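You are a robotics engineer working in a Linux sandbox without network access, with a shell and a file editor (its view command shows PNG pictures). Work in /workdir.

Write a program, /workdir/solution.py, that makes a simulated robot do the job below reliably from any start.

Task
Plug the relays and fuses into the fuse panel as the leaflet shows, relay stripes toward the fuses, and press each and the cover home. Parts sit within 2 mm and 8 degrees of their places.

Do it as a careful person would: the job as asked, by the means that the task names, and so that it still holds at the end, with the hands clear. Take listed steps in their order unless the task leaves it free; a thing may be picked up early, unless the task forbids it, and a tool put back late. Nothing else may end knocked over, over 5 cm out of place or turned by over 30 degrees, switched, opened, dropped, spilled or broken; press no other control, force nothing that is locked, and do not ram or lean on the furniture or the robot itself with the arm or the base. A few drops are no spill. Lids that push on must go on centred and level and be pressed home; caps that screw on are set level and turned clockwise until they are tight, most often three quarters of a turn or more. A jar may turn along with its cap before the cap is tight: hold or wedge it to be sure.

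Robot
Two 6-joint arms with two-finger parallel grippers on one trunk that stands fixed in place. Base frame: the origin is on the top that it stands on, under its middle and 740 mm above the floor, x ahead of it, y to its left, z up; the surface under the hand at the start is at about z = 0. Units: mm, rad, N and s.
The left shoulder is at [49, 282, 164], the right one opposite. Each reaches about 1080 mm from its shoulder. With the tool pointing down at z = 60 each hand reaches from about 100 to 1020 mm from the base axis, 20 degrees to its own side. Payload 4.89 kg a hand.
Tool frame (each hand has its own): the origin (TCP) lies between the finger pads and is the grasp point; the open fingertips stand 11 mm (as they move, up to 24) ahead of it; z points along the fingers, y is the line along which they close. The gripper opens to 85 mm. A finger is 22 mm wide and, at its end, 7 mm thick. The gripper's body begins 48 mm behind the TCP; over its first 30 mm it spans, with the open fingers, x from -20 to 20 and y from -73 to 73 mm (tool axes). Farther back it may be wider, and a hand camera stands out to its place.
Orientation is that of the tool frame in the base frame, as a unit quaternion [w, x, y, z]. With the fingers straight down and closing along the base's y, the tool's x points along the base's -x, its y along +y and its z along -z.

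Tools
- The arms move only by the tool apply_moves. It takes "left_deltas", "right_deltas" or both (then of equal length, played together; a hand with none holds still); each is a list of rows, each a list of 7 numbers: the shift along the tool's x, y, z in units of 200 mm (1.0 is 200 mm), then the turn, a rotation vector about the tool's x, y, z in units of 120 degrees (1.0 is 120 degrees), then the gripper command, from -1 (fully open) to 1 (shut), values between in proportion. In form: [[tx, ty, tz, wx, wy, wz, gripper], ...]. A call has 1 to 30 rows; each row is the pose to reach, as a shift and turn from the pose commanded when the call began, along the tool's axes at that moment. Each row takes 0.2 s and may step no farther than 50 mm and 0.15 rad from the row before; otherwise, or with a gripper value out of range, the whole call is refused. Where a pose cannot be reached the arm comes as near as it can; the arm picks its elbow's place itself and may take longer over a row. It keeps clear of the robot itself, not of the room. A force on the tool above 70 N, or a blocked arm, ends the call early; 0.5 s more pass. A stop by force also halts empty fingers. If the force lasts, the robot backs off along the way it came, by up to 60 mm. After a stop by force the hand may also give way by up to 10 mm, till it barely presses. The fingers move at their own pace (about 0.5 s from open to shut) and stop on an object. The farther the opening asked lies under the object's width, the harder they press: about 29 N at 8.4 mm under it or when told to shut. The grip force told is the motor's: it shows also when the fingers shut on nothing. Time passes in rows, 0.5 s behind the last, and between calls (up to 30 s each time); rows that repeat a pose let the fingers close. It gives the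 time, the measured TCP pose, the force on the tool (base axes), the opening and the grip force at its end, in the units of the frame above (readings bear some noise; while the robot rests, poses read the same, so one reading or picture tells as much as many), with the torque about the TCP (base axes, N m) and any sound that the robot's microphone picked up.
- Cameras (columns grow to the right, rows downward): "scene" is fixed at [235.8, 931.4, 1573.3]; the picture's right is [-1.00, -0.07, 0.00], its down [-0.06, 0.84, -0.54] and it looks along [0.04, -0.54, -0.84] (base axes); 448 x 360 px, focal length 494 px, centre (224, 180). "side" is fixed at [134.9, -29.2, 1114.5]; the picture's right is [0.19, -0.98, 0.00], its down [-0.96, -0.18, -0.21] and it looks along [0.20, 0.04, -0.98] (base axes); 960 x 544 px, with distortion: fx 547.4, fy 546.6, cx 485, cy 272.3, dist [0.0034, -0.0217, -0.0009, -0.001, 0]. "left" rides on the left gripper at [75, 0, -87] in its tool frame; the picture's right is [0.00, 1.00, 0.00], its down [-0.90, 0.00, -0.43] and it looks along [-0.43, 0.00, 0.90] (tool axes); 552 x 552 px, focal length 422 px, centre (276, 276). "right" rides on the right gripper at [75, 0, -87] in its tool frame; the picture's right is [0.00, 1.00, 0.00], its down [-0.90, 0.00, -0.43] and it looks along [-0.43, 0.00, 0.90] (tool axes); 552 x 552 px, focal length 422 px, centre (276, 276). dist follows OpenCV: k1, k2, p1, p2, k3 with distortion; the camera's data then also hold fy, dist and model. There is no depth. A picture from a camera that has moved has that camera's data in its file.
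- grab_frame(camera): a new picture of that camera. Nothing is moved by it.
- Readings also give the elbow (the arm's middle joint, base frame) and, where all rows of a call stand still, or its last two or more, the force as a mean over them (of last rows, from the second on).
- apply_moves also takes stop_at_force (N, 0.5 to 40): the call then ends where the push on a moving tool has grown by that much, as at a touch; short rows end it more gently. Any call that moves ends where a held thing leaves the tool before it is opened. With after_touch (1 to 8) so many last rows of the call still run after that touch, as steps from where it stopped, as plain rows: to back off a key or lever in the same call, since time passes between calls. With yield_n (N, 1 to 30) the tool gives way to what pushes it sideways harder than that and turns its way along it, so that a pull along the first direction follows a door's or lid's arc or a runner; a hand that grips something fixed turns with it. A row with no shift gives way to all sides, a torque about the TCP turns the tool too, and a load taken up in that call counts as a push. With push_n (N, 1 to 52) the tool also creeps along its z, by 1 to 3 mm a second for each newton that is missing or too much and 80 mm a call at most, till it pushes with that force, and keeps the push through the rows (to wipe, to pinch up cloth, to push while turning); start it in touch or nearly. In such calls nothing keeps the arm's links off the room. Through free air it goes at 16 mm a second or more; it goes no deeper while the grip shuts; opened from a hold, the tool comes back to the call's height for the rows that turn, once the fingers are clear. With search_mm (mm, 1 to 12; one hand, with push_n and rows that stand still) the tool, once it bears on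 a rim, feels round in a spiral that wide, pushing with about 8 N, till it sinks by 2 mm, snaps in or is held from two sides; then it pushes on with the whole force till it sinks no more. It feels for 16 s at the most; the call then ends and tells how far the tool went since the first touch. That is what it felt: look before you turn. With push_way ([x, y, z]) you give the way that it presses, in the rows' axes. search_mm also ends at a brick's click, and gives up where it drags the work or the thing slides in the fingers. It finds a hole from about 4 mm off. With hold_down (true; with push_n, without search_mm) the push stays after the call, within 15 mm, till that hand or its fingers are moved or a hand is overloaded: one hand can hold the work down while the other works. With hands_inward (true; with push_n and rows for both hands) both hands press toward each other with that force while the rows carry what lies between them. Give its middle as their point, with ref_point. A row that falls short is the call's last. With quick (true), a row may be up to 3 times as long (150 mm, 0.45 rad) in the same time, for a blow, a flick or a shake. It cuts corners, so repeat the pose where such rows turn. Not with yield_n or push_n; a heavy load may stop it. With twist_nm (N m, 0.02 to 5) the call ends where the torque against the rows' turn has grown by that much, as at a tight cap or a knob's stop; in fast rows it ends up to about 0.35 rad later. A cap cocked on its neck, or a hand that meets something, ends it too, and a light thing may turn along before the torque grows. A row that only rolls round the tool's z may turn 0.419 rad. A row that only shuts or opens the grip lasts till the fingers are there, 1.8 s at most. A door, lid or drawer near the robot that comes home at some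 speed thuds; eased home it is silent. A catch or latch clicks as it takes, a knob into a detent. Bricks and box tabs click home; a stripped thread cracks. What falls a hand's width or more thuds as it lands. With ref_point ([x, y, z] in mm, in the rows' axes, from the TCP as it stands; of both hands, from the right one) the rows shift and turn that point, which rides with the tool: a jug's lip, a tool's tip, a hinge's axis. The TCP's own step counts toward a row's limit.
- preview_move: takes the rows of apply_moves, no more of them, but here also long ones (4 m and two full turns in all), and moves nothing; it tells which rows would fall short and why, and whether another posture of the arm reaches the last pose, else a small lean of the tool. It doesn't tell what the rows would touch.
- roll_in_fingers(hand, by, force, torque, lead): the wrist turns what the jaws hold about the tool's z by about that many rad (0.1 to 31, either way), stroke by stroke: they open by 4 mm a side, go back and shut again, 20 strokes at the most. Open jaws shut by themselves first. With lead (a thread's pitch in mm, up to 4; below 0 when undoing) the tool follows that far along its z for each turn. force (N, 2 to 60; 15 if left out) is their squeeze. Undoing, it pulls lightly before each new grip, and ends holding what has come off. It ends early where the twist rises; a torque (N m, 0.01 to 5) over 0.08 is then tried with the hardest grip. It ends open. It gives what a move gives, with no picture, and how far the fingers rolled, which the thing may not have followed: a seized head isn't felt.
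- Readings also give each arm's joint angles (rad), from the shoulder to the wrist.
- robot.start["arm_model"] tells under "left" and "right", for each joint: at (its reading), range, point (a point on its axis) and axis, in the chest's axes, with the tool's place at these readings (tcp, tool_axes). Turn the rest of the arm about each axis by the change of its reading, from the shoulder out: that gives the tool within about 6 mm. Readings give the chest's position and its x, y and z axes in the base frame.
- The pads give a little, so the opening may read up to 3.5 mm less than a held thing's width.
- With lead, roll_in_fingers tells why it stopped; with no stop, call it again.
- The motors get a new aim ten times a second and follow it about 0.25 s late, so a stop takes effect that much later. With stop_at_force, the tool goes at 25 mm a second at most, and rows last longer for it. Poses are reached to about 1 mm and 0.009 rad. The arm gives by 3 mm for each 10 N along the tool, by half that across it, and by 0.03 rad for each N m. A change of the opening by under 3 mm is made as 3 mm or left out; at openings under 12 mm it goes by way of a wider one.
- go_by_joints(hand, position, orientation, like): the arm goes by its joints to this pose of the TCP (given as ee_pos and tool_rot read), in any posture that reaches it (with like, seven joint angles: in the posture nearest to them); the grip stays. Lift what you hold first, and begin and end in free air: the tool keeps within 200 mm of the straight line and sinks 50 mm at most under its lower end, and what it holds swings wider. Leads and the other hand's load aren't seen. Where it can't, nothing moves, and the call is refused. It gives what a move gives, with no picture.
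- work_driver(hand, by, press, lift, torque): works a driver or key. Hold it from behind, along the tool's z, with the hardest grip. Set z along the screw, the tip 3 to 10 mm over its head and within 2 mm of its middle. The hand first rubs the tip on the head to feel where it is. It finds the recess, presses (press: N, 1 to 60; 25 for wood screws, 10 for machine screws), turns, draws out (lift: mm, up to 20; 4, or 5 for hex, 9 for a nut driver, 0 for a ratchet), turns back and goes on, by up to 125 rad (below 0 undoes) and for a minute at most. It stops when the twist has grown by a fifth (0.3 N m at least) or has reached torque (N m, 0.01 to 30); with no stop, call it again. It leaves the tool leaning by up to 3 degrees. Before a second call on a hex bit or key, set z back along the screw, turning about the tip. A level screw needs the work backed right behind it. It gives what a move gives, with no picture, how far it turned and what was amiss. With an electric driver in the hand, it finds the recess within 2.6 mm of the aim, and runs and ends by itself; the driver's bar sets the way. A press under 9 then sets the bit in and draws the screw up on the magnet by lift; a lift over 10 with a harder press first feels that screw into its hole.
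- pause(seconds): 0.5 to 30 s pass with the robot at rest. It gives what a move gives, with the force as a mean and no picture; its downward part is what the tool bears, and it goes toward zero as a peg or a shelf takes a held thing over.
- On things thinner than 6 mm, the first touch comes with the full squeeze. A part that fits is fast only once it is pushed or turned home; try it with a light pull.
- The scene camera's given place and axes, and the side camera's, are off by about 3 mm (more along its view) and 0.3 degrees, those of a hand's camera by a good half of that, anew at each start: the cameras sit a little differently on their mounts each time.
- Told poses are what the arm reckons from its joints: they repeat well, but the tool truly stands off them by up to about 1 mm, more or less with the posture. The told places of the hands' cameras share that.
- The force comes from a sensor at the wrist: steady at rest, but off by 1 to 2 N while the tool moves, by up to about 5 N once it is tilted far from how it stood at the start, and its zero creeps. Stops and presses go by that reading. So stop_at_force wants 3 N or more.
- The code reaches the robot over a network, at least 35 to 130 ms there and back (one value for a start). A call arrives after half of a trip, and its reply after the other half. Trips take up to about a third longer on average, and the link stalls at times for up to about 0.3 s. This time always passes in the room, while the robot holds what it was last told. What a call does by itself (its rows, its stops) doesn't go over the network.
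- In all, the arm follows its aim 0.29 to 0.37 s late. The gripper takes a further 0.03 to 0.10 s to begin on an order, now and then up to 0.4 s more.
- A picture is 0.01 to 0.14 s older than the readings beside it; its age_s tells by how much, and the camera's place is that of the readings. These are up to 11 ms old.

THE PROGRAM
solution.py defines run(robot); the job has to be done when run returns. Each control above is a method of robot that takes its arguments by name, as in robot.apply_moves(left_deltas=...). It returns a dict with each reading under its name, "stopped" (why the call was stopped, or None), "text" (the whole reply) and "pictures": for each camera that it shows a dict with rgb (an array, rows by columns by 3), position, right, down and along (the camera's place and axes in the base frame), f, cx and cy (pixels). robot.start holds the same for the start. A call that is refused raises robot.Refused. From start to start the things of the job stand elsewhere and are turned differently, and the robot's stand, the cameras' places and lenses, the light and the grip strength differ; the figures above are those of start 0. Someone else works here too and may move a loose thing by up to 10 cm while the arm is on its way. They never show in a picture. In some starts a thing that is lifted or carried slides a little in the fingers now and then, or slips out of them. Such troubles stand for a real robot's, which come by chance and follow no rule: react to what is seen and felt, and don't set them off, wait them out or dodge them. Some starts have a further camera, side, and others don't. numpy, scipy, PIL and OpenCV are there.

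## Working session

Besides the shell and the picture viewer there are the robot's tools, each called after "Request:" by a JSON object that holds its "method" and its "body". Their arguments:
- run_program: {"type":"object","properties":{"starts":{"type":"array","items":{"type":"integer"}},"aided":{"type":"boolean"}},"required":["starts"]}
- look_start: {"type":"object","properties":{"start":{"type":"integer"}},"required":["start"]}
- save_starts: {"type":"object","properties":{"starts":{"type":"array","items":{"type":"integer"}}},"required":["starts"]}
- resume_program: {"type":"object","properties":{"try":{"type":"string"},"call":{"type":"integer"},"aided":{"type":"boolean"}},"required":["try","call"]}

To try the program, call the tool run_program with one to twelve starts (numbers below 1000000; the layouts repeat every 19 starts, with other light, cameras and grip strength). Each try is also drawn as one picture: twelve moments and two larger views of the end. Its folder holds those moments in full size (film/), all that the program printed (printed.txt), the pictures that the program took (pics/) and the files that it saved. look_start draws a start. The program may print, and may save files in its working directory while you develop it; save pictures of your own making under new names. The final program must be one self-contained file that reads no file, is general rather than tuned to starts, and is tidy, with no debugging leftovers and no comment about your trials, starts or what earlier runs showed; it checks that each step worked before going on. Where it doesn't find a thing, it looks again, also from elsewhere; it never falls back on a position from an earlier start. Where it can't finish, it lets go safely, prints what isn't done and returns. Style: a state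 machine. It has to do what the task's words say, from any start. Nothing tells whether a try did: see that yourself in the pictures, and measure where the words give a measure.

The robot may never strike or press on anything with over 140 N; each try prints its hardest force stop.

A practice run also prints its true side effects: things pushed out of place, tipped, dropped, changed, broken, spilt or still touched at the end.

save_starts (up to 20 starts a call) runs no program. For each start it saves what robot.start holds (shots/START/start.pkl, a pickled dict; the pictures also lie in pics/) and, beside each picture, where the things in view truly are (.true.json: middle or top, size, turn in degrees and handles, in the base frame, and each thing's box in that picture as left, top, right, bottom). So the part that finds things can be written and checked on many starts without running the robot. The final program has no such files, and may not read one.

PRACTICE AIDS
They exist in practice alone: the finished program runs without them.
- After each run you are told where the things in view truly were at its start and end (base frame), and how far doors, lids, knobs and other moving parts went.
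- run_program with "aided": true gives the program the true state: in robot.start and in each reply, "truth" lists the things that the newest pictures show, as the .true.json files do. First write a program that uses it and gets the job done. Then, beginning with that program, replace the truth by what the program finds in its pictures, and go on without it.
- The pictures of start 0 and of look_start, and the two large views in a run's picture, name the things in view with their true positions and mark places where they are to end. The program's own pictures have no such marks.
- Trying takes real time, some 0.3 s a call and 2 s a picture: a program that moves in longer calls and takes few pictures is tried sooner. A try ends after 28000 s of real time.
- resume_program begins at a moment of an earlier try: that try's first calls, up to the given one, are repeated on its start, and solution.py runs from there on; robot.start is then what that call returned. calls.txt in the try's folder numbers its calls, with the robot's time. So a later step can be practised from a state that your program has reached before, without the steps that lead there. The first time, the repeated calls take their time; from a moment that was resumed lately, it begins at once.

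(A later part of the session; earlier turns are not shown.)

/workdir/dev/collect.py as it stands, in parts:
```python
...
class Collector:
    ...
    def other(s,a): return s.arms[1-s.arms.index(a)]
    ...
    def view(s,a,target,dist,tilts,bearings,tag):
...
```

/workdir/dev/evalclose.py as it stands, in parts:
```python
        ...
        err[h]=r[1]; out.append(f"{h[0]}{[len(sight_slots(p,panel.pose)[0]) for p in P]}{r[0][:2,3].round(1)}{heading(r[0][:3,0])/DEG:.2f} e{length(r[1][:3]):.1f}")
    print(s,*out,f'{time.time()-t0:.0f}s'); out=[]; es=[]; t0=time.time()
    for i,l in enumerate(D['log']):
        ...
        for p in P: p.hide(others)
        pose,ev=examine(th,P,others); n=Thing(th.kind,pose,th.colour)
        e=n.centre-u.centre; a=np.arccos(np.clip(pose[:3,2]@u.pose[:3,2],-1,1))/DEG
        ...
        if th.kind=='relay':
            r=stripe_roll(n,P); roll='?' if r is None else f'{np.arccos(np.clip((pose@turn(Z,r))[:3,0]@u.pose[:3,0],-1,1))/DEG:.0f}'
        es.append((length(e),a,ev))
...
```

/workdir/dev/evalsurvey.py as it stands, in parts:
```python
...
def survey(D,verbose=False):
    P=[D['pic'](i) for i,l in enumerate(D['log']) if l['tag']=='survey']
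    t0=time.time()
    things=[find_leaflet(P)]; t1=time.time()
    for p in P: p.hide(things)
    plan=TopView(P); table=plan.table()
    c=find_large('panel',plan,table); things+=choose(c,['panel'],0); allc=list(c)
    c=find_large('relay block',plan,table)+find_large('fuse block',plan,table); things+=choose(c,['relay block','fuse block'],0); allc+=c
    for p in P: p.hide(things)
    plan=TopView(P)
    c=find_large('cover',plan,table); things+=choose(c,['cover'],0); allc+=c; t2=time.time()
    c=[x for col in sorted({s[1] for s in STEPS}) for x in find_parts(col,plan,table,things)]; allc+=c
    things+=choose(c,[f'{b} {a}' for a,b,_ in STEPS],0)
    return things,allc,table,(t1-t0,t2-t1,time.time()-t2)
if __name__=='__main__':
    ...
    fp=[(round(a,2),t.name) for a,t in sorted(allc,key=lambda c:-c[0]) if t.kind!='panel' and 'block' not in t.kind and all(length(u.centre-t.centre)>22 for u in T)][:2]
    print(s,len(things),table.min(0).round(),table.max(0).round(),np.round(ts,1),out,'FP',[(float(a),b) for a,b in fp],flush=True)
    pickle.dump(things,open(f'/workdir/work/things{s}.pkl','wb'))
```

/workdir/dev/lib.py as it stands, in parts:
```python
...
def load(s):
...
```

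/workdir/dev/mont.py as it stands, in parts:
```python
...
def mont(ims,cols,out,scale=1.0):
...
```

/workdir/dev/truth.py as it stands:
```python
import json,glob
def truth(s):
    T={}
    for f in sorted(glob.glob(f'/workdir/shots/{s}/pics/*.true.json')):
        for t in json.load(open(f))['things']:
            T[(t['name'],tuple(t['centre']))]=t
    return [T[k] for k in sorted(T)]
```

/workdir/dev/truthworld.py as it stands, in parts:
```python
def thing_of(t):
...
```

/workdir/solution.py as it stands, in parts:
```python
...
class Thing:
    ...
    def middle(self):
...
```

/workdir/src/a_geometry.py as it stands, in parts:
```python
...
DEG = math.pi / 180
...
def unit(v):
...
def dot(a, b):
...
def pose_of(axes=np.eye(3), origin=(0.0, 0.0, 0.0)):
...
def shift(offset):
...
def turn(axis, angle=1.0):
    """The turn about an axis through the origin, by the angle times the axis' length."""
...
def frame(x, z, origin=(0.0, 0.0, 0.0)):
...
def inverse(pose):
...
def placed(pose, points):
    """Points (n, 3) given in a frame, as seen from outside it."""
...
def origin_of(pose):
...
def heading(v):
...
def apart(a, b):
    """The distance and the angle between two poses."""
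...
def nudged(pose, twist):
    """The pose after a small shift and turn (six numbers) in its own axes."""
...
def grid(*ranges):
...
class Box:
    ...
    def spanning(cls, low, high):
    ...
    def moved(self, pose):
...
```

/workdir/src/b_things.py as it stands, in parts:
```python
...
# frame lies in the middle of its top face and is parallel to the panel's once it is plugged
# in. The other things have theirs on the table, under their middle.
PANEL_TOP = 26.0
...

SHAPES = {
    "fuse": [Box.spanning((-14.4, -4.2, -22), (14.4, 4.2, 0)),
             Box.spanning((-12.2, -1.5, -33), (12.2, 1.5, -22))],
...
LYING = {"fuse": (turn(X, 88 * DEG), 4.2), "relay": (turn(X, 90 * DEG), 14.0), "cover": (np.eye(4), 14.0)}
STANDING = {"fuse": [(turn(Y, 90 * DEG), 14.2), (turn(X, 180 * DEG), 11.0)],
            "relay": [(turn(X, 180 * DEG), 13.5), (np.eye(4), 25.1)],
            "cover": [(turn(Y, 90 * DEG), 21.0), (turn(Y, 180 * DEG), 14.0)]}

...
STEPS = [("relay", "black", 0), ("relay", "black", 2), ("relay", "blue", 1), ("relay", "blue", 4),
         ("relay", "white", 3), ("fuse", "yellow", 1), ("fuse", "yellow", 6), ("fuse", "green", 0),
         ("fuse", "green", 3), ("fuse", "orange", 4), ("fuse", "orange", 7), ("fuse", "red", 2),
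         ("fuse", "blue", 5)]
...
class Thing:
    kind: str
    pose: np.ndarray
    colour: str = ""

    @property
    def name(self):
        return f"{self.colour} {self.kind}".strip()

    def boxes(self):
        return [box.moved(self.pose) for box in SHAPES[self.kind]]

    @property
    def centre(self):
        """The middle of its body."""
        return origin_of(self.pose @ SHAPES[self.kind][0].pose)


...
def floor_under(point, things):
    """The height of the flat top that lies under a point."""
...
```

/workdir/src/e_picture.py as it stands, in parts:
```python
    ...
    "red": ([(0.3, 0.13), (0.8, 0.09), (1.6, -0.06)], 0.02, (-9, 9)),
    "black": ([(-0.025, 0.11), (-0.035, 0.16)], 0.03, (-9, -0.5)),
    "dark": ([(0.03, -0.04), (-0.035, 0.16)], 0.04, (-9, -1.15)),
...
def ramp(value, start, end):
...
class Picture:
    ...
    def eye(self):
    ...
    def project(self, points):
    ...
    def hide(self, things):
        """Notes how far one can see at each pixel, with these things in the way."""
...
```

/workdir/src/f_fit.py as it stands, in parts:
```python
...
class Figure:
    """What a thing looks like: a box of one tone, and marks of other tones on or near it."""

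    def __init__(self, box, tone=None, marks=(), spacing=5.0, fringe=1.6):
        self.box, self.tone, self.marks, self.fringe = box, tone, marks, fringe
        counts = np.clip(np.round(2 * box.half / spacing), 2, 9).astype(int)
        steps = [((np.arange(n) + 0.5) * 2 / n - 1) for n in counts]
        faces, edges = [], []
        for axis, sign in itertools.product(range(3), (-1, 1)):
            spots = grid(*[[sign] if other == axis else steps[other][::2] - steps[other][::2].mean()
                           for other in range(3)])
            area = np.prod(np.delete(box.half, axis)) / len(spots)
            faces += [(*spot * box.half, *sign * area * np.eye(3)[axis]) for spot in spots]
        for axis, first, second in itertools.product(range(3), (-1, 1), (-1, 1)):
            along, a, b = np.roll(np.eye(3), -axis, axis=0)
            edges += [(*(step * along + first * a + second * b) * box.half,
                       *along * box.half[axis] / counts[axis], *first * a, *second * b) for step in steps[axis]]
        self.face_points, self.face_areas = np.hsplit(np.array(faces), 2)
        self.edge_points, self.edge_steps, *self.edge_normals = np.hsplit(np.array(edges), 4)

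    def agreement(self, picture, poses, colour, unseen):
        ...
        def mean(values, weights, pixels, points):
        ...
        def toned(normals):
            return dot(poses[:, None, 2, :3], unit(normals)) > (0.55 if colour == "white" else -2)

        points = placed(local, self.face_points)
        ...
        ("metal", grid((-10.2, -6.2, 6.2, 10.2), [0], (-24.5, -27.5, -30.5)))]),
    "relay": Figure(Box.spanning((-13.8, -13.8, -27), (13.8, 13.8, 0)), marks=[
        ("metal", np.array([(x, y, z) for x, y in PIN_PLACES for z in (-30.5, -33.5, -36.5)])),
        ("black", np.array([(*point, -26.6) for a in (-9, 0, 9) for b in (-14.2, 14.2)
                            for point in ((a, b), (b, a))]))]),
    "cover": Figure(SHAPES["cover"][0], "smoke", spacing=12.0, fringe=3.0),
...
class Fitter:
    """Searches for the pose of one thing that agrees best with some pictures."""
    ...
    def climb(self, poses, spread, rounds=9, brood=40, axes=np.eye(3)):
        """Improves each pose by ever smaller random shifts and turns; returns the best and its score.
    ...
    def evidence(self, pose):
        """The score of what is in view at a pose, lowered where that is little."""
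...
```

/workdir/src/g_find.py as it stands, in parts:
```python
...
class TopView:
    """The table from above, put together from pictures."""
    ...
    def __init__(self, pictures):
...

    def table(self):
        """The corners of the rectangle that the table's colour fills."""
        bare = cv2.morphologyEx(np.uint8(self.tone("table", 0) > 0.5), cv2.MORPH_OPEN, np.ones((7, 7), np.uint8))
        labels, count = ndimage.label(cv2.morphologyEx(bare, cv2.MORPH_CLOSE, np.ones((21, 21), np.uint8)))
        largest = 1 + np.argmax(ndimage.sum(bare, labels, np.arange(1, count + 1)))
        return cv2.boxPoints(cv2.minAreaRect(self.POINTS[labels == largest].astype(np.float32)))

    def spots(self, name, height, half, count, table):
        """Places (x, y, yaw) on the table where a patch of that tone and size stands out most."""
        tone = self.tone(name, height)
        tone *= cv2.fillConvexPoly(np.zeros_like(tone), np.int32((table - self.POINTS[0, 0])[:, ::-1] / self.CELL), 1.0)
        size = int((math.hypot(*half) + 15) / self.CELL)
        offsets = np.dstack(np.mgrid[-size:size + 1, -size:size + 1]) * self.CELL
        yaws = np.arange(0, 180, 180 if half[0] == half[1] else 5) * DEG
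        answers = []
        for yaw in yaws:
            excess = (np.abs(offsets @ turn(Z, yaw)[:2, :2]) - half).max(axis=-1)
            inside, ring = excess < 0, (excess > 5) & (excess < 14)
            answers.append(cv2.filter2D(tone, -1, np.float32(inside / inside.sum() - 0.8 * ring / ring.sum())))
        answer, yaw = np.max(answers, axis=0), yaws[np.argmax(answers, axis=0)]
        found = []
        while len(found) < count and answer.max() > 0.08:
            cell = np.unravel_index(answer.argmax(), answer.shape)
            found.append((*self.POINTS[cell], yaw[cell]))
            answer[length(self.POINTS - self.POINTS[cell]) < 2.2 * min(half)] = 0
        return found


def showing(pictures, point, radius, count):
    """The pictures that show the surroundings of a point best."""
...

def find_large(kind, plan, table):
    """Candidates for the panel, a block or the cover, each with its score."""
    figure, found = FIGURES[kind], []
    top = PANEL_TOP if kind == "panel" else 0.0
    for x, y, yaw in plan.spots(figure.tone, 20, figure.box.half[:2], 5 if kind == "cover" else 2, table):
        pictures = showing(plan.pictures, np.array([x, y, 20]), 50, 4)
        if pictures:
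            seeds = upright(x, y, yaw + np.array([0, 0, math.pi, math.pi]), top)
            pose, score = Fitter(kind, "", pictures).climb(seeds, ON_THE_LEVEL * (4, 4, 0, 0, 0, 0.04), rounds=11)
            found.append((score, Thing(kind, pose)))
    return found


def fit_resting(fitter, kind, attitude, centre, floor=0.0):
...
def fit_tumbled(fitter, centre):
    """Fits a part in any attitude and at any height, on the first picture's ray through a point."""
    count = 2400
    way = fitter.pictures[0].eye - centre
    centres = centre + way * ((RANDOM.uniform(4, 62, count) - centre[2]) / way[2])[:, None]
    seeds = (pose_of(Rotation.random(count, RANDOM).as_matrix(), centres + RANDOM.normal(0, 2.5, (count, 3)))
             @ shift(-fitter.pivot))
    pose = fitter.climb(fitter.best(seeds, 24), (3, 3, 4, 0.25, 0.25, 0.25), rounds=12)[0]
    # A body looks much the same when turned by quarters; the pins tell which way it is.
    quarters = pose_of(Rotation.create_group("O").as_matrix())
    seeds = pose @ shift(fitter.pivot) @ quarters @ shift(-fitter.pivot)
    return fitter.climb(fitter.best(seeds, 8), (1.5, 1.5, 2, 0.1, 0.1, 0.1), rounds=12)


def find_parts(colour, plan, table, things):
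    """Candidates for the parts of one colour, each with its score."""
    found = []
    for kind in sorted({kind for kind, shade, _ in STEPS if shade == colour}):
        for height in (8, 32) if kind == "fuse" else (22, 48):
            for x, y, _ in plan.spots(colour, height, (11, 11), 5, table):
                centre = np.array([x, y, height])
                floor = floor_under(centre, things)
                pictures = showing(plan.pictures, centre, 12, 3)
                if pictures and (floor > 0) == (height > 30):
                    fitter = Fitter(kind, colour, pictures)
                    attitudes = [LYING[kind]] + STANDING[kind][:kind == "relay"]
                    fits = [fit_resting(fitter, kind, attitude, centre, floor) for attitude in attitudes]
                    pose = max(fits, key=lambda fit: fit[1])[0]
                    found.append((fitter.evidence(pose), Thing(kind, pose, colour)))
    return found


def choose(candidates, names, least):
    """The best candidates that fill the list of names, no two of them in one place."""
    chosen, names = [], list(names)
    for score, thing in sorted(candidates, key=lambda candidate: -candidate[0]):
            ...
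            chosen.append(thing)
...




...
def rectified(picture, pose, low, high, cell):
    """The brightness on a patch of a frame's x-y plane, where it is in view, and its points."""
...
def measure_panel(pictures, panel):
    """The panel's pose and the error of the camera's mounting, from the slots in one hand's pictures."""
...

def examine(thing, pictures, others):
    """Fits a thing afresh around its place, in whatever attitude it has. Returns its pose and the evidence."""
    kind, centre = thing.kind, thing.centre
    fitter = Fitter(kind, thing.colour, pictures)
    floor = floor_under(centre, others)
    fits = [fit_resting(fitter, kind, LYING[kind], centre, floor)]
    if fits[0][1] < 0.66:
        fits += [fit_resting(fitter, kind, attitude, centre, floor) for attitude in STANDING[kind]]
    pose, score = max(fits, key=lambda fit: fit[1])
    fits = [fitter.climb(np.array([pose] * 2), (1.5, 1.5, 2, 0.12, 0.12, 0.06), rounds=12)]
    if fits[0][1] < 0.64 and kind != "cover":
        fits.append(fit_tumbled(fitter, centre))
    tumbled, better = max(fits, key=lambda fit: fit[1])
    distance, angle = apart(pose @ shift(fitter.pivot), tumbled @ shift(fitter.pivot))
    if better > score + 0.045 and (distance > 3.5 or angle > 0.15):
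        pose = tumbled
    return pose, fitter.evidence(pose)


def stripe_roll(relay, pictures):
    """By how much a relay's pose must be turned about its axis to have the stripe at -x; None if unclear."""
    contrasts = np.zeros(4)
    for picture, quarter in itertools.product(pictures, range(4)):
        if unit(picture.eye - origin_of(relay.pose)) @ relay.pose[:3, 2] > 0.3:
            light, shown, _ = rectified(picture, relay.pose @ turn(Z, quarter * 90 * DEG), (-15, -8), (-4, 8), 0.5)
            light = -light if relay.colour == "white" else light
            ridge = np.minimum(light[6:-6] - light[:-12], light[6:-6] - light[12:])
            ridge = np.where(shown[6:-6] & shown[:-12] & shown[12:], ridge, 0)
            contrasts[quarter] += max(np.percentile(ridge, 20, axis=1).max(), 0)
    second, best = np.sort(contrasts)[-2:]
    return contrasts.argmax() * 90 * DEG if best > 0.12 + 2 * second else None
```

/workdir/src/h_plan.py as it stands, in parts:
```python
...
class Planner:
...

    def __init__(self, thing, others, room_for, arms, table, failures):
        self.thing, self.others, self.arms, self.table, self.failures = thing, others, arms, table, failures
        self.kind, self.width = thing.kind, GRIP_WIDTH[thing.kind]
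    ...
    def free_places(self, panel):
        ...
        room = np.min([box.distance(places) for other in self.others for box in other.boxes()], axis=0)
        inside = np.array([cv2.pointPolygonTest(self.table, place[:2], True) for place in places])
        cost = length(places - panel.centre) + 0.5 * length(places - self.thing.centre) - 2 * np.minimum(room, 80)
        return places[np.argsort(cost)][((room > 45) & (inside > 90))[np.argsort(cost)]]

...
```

View /workdir/work/m.png

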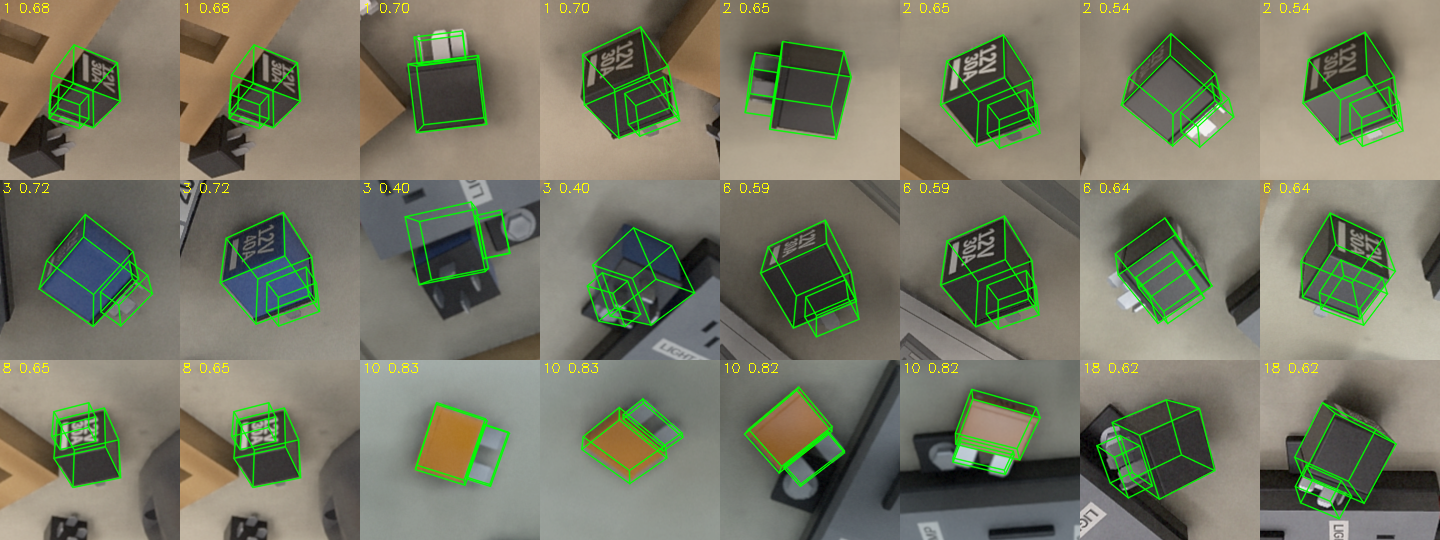

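```bash
cd /workdir; python3 - <<'E'
p='src/e_picture.py'; s=open(p).read()
s=s.replace('"black": ([(-0.025, 0.11), (-0.035, 0.16)], 0.03, (-9, -0.5)),','"black": ([(-0.025, 0.11), (-0.035, 0.16)], 0.03, (-9, -0.38)),')
open(p,'w').write(s)
p='src/b_things.py'; s=open(p).read()
s=s.replace('''    colour: str = ""

    @property
    def name''','''    colour: str = ""
    facing_known: bool = False

    @property
    def name''')
s=s.replace('"relay": [(turn(X, 180 * DEG), 13.5), (np.eye(4), 25.1)],','"relay": [(turn(X, 180 * DEG), 13.8)],')
open(p,'w').write(s)
p='src/f_fit.py'; s=open(p).read()
s=s.replace('''    def __init__(self, box, tone=None, marks=(), spacing=5.0, fringe=1.6):
        self.box, self.tone, self.marks, self.fringe = box, tone, marks, fringe
''','''    def __init__(self, box, tone=None, marks=(), spacing=5.0, fringe=1.6, black_base=False):
        self.box, self.tone, self.marks, self.fringe, self.black_base = box, tone, marks, fringe, black_base
''')
s=s.replace('''            return dot(poses[:, None, 2, :3], unit(normals)) > (0.55 if colour == "white" else -2)
''','''            up = dot(poses[:, None, 2, :3], unit(normals)) > (0.55 if colour == "white" else -2)
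            return up & ~((normals[:, 2] < 0) & self.black_base & (colour != "black"))
''')
s=s.replace('''    "relay": Figure(Box.spanning((-13.8, -13.8, -27), (13.8, 13.8, 0)), marks=[''','''    "relay": Figure(Box.spanning((-13.8, -13.8, -27), (13.8, 13.8, 0)), black_base=True, marks=[''')
s=s.replace('''        ("black", np.array([(*point, -26.6) for a in (-9, 0, 9) for b in (-14.2, 14.2)
                            for point in ((a, b), (b, a))]))]),''','''        ("black", np.vstack([grid((-9, 0, 9), (-14.2, 14.2), [-26.6]), grid((-14.2, 14.2), (-9, 0, 9), [-26.6]),
                             grid((-11, -7, 7, 11), (-11, 11), [-27.7])]))]),''')
open(p,'w').write(s)
p='src/g_find.py'; s=open(p).read()
a=s.index('    def table(self)'); b=s.index('    def spots(')
s=s[:a]+s[b:]
s=s.replace('def spots(self, name, height, half, count, table):','def spots(self, name, height, half, count, things):')
s=s.replace('''        tone *= cv2.fillConvexPoly(np.zeros_like(tone), np.int32((table - self.POINTS[0, 0])[:, ::-1] / self.CELL), 1.0)
''','''        for panel in (thing for thing in things if thing.kind == "panel"):
            tone *= TABLE.moved(panel.pose).distance(np.dstack([self.POINTS, np.full(tone.shape, -10)])) < 0
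''')
s=s.replace('def find_large(kind, plan, table):','def find_large(kind, view, things):')
s=s.replace('''plan.spots(figure.tone, 20, figure.box.half[:2], 5 if kind == "cover" else 2, table):
        pictures = showing(plan.pictures''','''view.spots(figure.tone, 20, figure.box.half[:2], 5 if kind == "cover" else 2, things):
        pictures = showing(view.pictures''')
s=s.replace('''    quarters = pose_of(Rotation.create_group("O").as_matrix())
    seeds = pose @ shift(fitter.pivot) @ quarters @ shift(-fitter.pivot)
    return fitter.climb(fitter.best(seeds, 8), (1.5, 1.5, 2, 0.1, 0.1, 0.1), rounds=12)
''','''    return fitter.climb(fitter.best(quarter_turns(pose, fitter.pivot), 8), (1.5, 1.5, 2, 0.1, 0.1, 0.1), rounds=12)


def quarter_turns(pose, pivot):
    return pose @ shift(pivot) @ pose_of(Rotation.create_group("O").as_matrix()) @ shift(-pivot)


def intrudes(thing, others):
    """Whether a thing's body would reach into another thing."""
    body = thing.boxes()[0]
    points = placed(body.pose, grid(*[(-1, 0, 1)] * 3) * body.half)
    return any(box.distance(points).min() < -5 for other in others for box in other.boxes())
''')
a=s.index('def find_parts'); b=s.index('def choose')
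s=s[:a]+'''def find_parts(kind, colour, view, things):
    """Candidates for the parts of one kind and colour, each with its score."""
    found, searches = [], [(colour, LYING[kind])]
    if kind == "relay":
        searches.append(("black", STANDING[kind][0]))
    for (tone, attitude), floor in itertools.product(searches, (0, 23)):
        height = floor + 1.7 * attitude[1]
        for x, y, _ in view.spots(tone, height, (11, 11), 6, things):
            centre = np.array([x, y, height])
            under, pictures = floor_under(centre, things), showing(view.pictures, centre, 12, 3)
            if pictures and (under > 0) == (floor > 0):
                fitter = Fitter(kind, colour, pictures)
                part = Thing(kind, fit_resting(fitter, kind, attitude, centre, under)[0], colour)
                if not intrudes(part, things):
                    found.append((fitter.evidence(part.pose), part))
    return found


'''+s[b:]
a=s.index('def examine')
s=s[:a]+'''def examine(thing, pictures, others):
    """Fits a thing afresh around its place, in whatever attitude it has. Returns it and the evidence."""
    kind, centre = thing.kind, thing.centre
    fitter = Fitter(kind, thing.colour, pictures)
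    floor = floor_under(centre, others)
    fits = [fit_resting(fitter, kind, attitude, centre, floor) for attitude in [LYING[kind]] + STANDING[kind]]
    pose, score = max(fits, key=lambda fit: fit[1])
    fits = [fitter.climb(np.array([pose] * 2), (1.5, 1.5, 2, 0.12, 0.12, 0.06), rounds=12)]
    if fits[0][1] < 0.66 and kind != "cover":
        fits.append(fit_tumbled(fitter, centre))
    tumbled, better = max(fits, key=lambda fit: fit[1])
    distance, angle = apart(pose @ shift(fitter.pivot), tumbled @ shift(fitter.pivot))
    if better > score + 0.045 and (distance > 3.5 or angle > 0.15):
        pose = tumbled
    found = Thing(kind, pose, thing.colour, facing_known=kind == "fuse")
    if kind == "relay":
        found = face_relay(found, fitter)
    return found, fitter.evidence(found.pose)


def stripe_contrast(pose, colour, picture):
    """How clearly a picture shows the stripe where a relay at that pose has it; NaN if that side is out of view."""
    if unit(picture.eye - origin_of(pose)) @ pose[:3, 2] < 0.3:
        return np.nan
    light, shown, _ = rectified(picture, pose, (-14.5, -8), (-4.5, 8), 0.5)
    if shown.mean() < 0.85:
        return np.nan
    light = -light if colour == "white" else light
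    ridge = np.minimum(light[6:-6] - light[:-12], light[6:-6] - light[12:])
    return np.percentile(ridge, 20, axis=1).max()


def face_relay(relay, fitter):
    """Turns a relay's pose by quarters till its pins and its stripe are where the pictures show them."""
    poses = quarter_turns(relay.pose, fitter.pivot)
    contrasts = np.fmax.reduce([[stripe_contrast(pose, relay.colour, picture) for pose in poses]
                                for picture in fitter.pictures])
    merits = fitter.score(poses) + np.nan_to_num(0.3 * ramp(contrasts, 0.04, 0.3) - 0.08)
    # Most relays lie with the stripe upright, so that is the guess where nothing tells.
    best = np.argmax(merits + 0.01 * poses[:, 2, 1])
    rival = np.nanmax(np.r_[np.delete(contrasts, best), 0])
    return Thing("relay", poses[best], relay.colour, facing_known=bool(contrasts[best] > max(0.14, 1.8 * rival)))
'''
open(p,'w').write(s)
p='src/b_things.py'; s=open(p).read()
s=s.replace('''
SHAPES = {''','''TABLE = Box.spanning((-420, -610, -200), (430, 610, -PANEL_TOP))
WALL = Box.spanning((115, -2000, 0), (600, 2000, 2000))

SHAPES = {''')
s=s.replace("# in. The other things have theirs on the table, under their middle.","# in. The other things have theirs on the table, under their middle. The table is given in the\n# panel's frame, the wall in the leaflet's.")
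open(p,'w').write(s)
p='src/h_plan.py'; s=open(p).read()
s=s.replace("room_for, arms, table, failures):","room_for, arms, failures):").replace("self.thing, self.others, self.arms, self.table, self.failures = thing, others, arms, table, failures","self.thing, self.others, self.arms, self.failures = thing, others, arms, failures")
s=s.replace("        inside = np.array([cv2.pointPolygonTest(self.table, place[:2], True) for place in places])\n","        inside = -TABLE.moved(panel.pose).distance(places - 100 * Z)\n").replace("(inside > 90)","(inside > 80)")
open(p,'w').write(s)
p='dev/evalsurvey.py'; s=open(p).read()
s=s.replace("plan=TopView(P); table=plan.table()","plan=TopView(P)").replace("plan,table,things","plan,things").replace("plan,table","plan,things")
s=s.replace("c=[x for col in sorted({s[1] for s in STEPS}) for x in find_parts(col,plan,things)]","c=[x for kind,col in sorted({s[:2] for s in STEPS}) for x in find_parts(kind,col,plan,things)]")
s=s.replace("allc,table,","allc,").replace("table.min(0).round(),table.max(0).round(),","")
open(p,'w').write(s)
p='dev/evalclose.py'; s=open(p).read()
s=s.replace("pose,ev=examine(th,P,others); n=Thing(th.kind,pose,th.colour)","n,ev=examine(th,P,others); pose=n.pose")
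s=s.replace("r=stripe_roll(n,P); roll='?' if r is None else f'{np.arccos(np.clip((pose@turn(Z,r))[:3,0]@u.pose[:3,0],-1,1))/DEG:.0f}'","roll='?' if not n.facing_known else f'{np.arccos(np.clip(pose[:3,0]@u.pose[:3,0],-1,1))/DEG:.0f}'")
s=s.replace("print(s,*out,f'{time.time()-t0:.0f}s');","print(s,f'{time.time()-t0:.0f}s',end='');")
open(p,'w').write(s)
E
sed -i 's/tone \*= TABLE.moved(panel.pose).distance(np.dstack(\[self.POINTS, np.full(tone.shape, -10)\])) < 0/tone *= TABLE.moved(panel.pose).distance(np.dstack([self.POINTS, np.full(tone.shape, -10)])) < 0/' src/g_find.py
export OMP_NUM_THREADS=1; (python3 dev/evalsurvey.py "(0,1,2,3,4,5,6)"; python3 dev/evalclose.py "(0,1,2,3,4,5,6)") > work/o1.txt & (python3 dev/evalsurvey.py "(8,9,10,12,13,18)"; python3 dev/evalclose.py "(8,9,10,12,13,18)") > work/o2.txt; wait; cat work/o1.txt work/o2.txt | sed "s/'panel[^']*',\?//"
```

```text
0 18 [1.1 4.1 7.1] [] FP [(0.5, 'cover'), (0.49, 'black relay')]
1 18 [1.  3.6 7.4] [] FP [(0.54, 'cover'), (0.49, 'cover')]
2 18 [1.1 4.  7. ] [] FP [(0.49, 'cover'), (0.47, 'cover')]
3 18 [1.1 4.  7.6] [ 'blue relay e2 a4 s0.53', 'blue relay e1 a0 s0.45'] FP [(0.47, 'cover'), (0.43, 'black relay')]
4 18 [1.  4.  7.7] [ 'red fuse e4 a1 s0.82'] FP [(0.54, 'cover'), (0.53, 'cover')]
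5 18 [1.2 4.  6.6] [] FP [(0.48, 'cover'), (0.47, 'cover')]
6 18 [1.  3.9 8. ] [] FP [(0.47, 'cover'), (0.47, 'black relay')]
0 1s   med [0.7  0.35 0.8 ] 6s black relay:e[ 0.2  2.4 -0.2] a0 s0.73 r0 n2;
1 1s   med [0.86 0.36 0.82] 6s black relay:e[ 2.4 -0.1 -0.2] a4 s0.69 r? n1;
2 1s   med [0.9  0.96 0.81] 6s white relay:e[ 2.2 -0.8 -0.2] a1 s0.75 r1 n2; black relay:e[ 0.8 -0.9 -0.7] a2 s0.58 r2 n2;
3 1s   med [1.16 0.42 0.82] 6s blue relay:e[-1.  -1.2  0.3] a0 s0.60 r? n2;
4 1s   med [0.91 0.77 0.81] 6s white relay:e[ 0.8  0.8 -0.2] a0 s0.74 r? n2; blue relay:e[ 0.7  1.1 -0.2] a0 s0.82 r? n1;
5 1s   med [0.86 0.53 0.8 ] 6s
6 1s   med [0.8  0.66 0.78] 7s black relay:e[ 0.4 -0.  -0.2] a1 s0.58 r1 n2; blue relay:e[ 1.2  1.1 -0.2] a1 s0.79 r? n2;
8 18 [1.  4.1 7.5] [] FP [(0.53, 'cover'), (0.53, 'cover')]
9 18 [1.  3.6 6.9] [] FP [(0.47, 'cover'), (0.45, 'cover')]
10 18 [1.  4.1 7.7] [ 'orange fuse e12 a168 s0.66', 'white relay e4 a0 s0.62'] FP [(0.52, 'cover'), (0.49, 'cover')]
12 18 [1.1 4.1 8.5] [] FP [(0.48, 'cover'), (0.46, 'cover')]
13 18 [1.  3.7 7.4] [ 'white relay e1 a90 s0.61'] FP [(0.52, 'cover'), (0.51, 'cover')]
18 18 [1.  3.5 7. ] ['leaflet e8 a0 s1.00',  'relay block e4 a1 s0.77', 'cover e4 a0 s0.67', 'green fuse e4 a0 s0.80', 'blue relay e4 a0 s0.77', 'blue relay e4 a0 s0.70', 'white relay e4 a1 s0.70', 'black relay e4 a1 s0.65', 'black relay e6 a23 s0.62'] FP [(0.5, 'cover'), (0.48, 'cover')]
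8 1s   med [1.38 0.55 0.78] 6s black relay:e[ 2.1  0.5 -0.2] a1 s0.60 r1 n2;
9 1s   med [0.82 0.42 0.79] 6s
10 1s   med [1.51 0.66 0.82] 5s orange fuse:e[ -4.3 -10.5  -0.7] a156 s0.84 r n2; blue relay:e[-1.2 -0.2 -0.2] a0 s0.80 r? n1; white relay:e[-1.9 -1.1 -0.2] a2 s0.69 r? n1;
12 1s   med [1.32 1.21 0.78] 7s green fuse:e[-12.7   5.9  36.9] a127 s0.19 r n2; white relay:e[-3.2  0.4 -0.2] a1 s0.75 r? n1;
13 1s   med [0.94 0.3  0.82] 5s white relay:e[0.1 1.2 0.2] a0 s0.78 r180 n2;
18 1s   med [0.94 0.78 0.77] 7s green fuse:e[-1.5  1.4  0.1] a0 s0.77 r n2; black relay:e[-2.1 -0.4  1.1] a9 s0.62 r? n2;
```

```bash
cd /workdir; cat > work/t1.py <<'E'
exec(open('/workdir/dev/lib.py').read())
ims=[]
for s in (0,1,2,3,8,9,12,18):
    D=load(s); things=pickle.load(open(f'work/things{s}.pkl','rb')); T=[thing_of(t) for t in D['truth']]
    idx=[i for i,l in enumerate(D['log']) if l['tag'].endswith('cover')]
    P=[D['pic'](j) for j in idx]; err=measure_panel([D['pic'](i) for i,l in enumerate(D['log']) if l['tag']=='panel' and l['cam']==D['log'][idx[0]]['cam']],[t for t in things if t.kind=='panel'][0].pose)[1]
    for p in P: p.camera=nudged(p.told,err)
    th=[t for t in things if t.kind=='cover'][0]; u=[t for t in T if t.kind=='cover'][0]; others=[t for t in things if t is not th]
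    for p in P: p.hide(others)
    n,ev=examine(th,P,others); print(s,round(ev,2),(inverse(u.pose)@n.pose)[:3,3],round(heading((inverse(u.pose)@n.pose)[:3,0])/DEG,1))
    if s in(0,1,3,8):
      for p in P:
        uv=p.project(u.centre[None])[0][0]; im=p.rgb.copy()
        im=np.uint8(255*(im/255.)**0.8); ims.append(cv2.getRectSubPix(im,(380,380),tuple(map(float,uv))))
mont(ims,4,'work/m.png',1)
E
OMP_NUM_THREADS=1 python3 work/t1.py
```

```text
0 0.64 [-0.89 -0.73 28.  ] 0.3
1 0.68 [ 0.67 -0.6   0.  ] -0.1
2 0.64 [-0.39  1.68 28.  ] -179.8
3 0.71 [-0.22  1.58 28.  ] 179.6
8 0.63 [-0.11  0.17 -0.  ] -180.0
9 0.64 [-0.17 -1.41 28.  ] 179.9
12 0.62 [0.65 1.37 0.  ] -179.7
18 0.66 [-1.32  0.08 28.  ] -179.7
```

View /workdir/work/m.png

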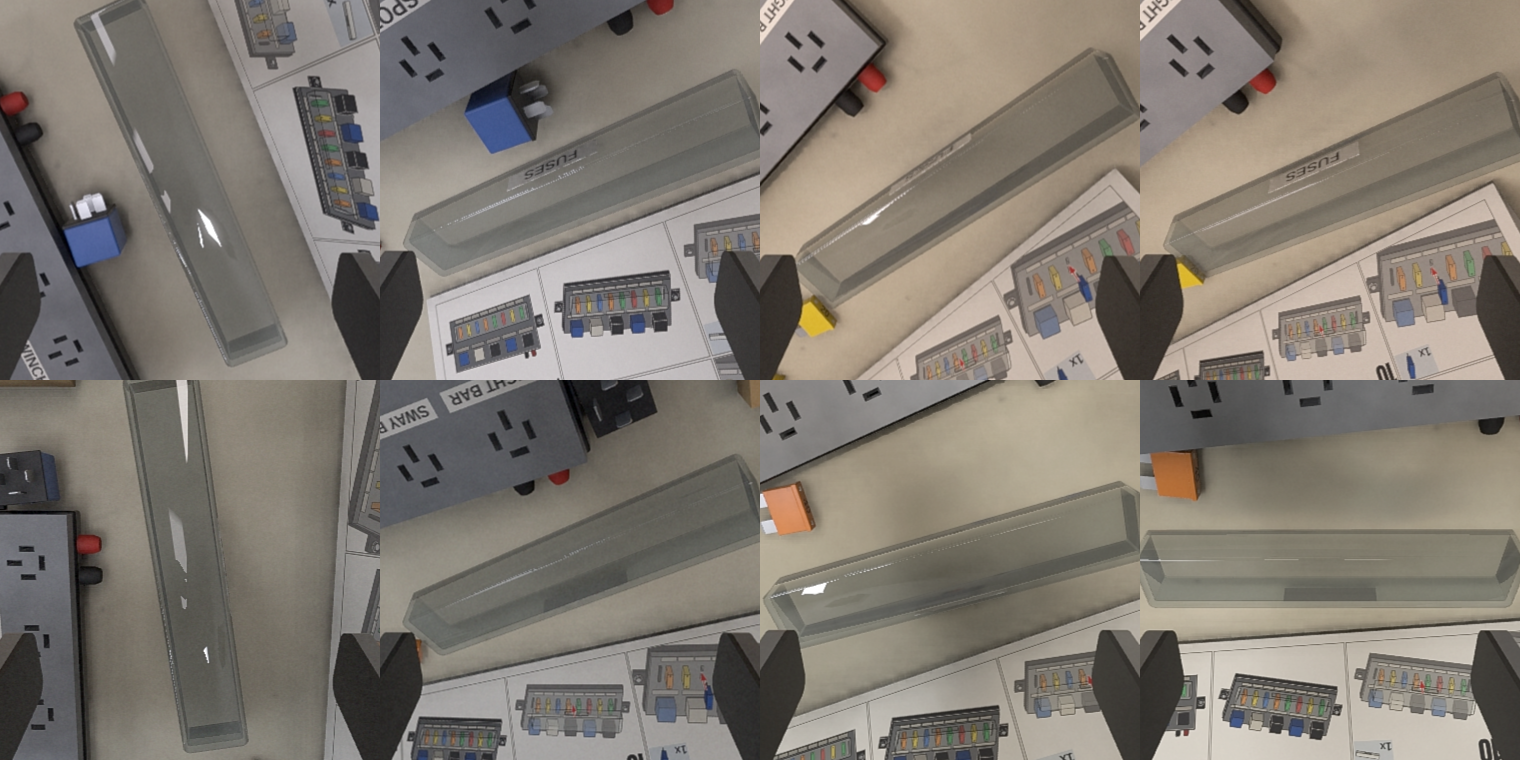

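```bash
cd /workdir; sed -i 's/"cover": \[(turn(Y, 90 \* DEG), 21.0), (turn(Y, 180 \* DEG), 14.0)\]}/"cover": []}/' src/b_things.py; cat > work/t1.py <<'E'
exec(open('/workdir/dev/lib.py').read())
ims=[]
for s in (0,1,2,3,4,5,6,8,9,10,12,13,18):
    D=load(s); things=pickle.load(open(f'work/things{s}.pkl','rb')); T=[thing_of(t) for t in D['truth']]
    idx=[i for i,l in enumerate(D['log']) if l['tag'].endswith('cover')]
    P=[D['pic'](j) for j in idx]
    th=[t for t in things if t.kind=='cover'][0]; u=[t for t in T if t.kind=='cover'][0]; others=[t for t in things if t is not th]
    for p in P: p.hide(others)
    n,ev=examine(th,P,others); 
    if (inverse(u.pose)@n.pose)[0,0]<0: n.pose=n.pose@turn(Z,math.pi)
    r=[]
    for side in(0,math.pi):
        wall=n.pose@turn(Z,side)@frame(Z,-X,(-21,0,0))
        L,sh,_=rectified(P[-1],wall,(0,-60),(28,60),0.5); ims.append(np.uint8(np.clip(150+250*(L-np.median(L)),0,255))[::-1].copy()); cv2.putText(ims[-1],str(s),(2,12),0,0.4,255)
        band=np.median(L[16:40],axis=0)
        step=min(abs(np.median(band[a:a+12])-np.median(band[b:b+12])) for a,b in((48,68),(160,180)))
        tex=lambda a,b:np.median(np.abs(np.diff(L[20:36,a:b],axis=1)).mean(1))
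        r.append((round(float(step),2),round(float(tex(84,156)-max(tex(10,50),tex(190,230))),3)))
    print(s,r)
mont(ims,6,'work/m.png',1)
E
OMP_NUM_THREADS=1 python3 work/t1.py
```

```text
0 [(0.0, 0.058), (0.0, -0.0)]
1 [(0.07, 0.059), (0.0, -0.0)]
2 [(0.02, -0.0), (0.0, -0.0)]
3 [(0.17, 0.001), (0.01, -0.001)]
4 [(0.13, 0.0), (0.01, -0.0)]
5 [(0.1, 0.048), (0.0, -0.0)]
6 [(0.12, 0.0), (0.0, -0.0)]
8 [(0.24, 0.0), (0.0, 0.0)]
9 [(0.15, 0.043), (0.01, -0.001)]
10 [(0.06, 0.001), (0.01, 0.0)]
12 [(0.15, 0.065), (0.01, -0.0)]
13 [(0.15, 0.077), (0.0, -0.0)]
18 [(0.08, 0.042), (0.01, -0.0)]
```

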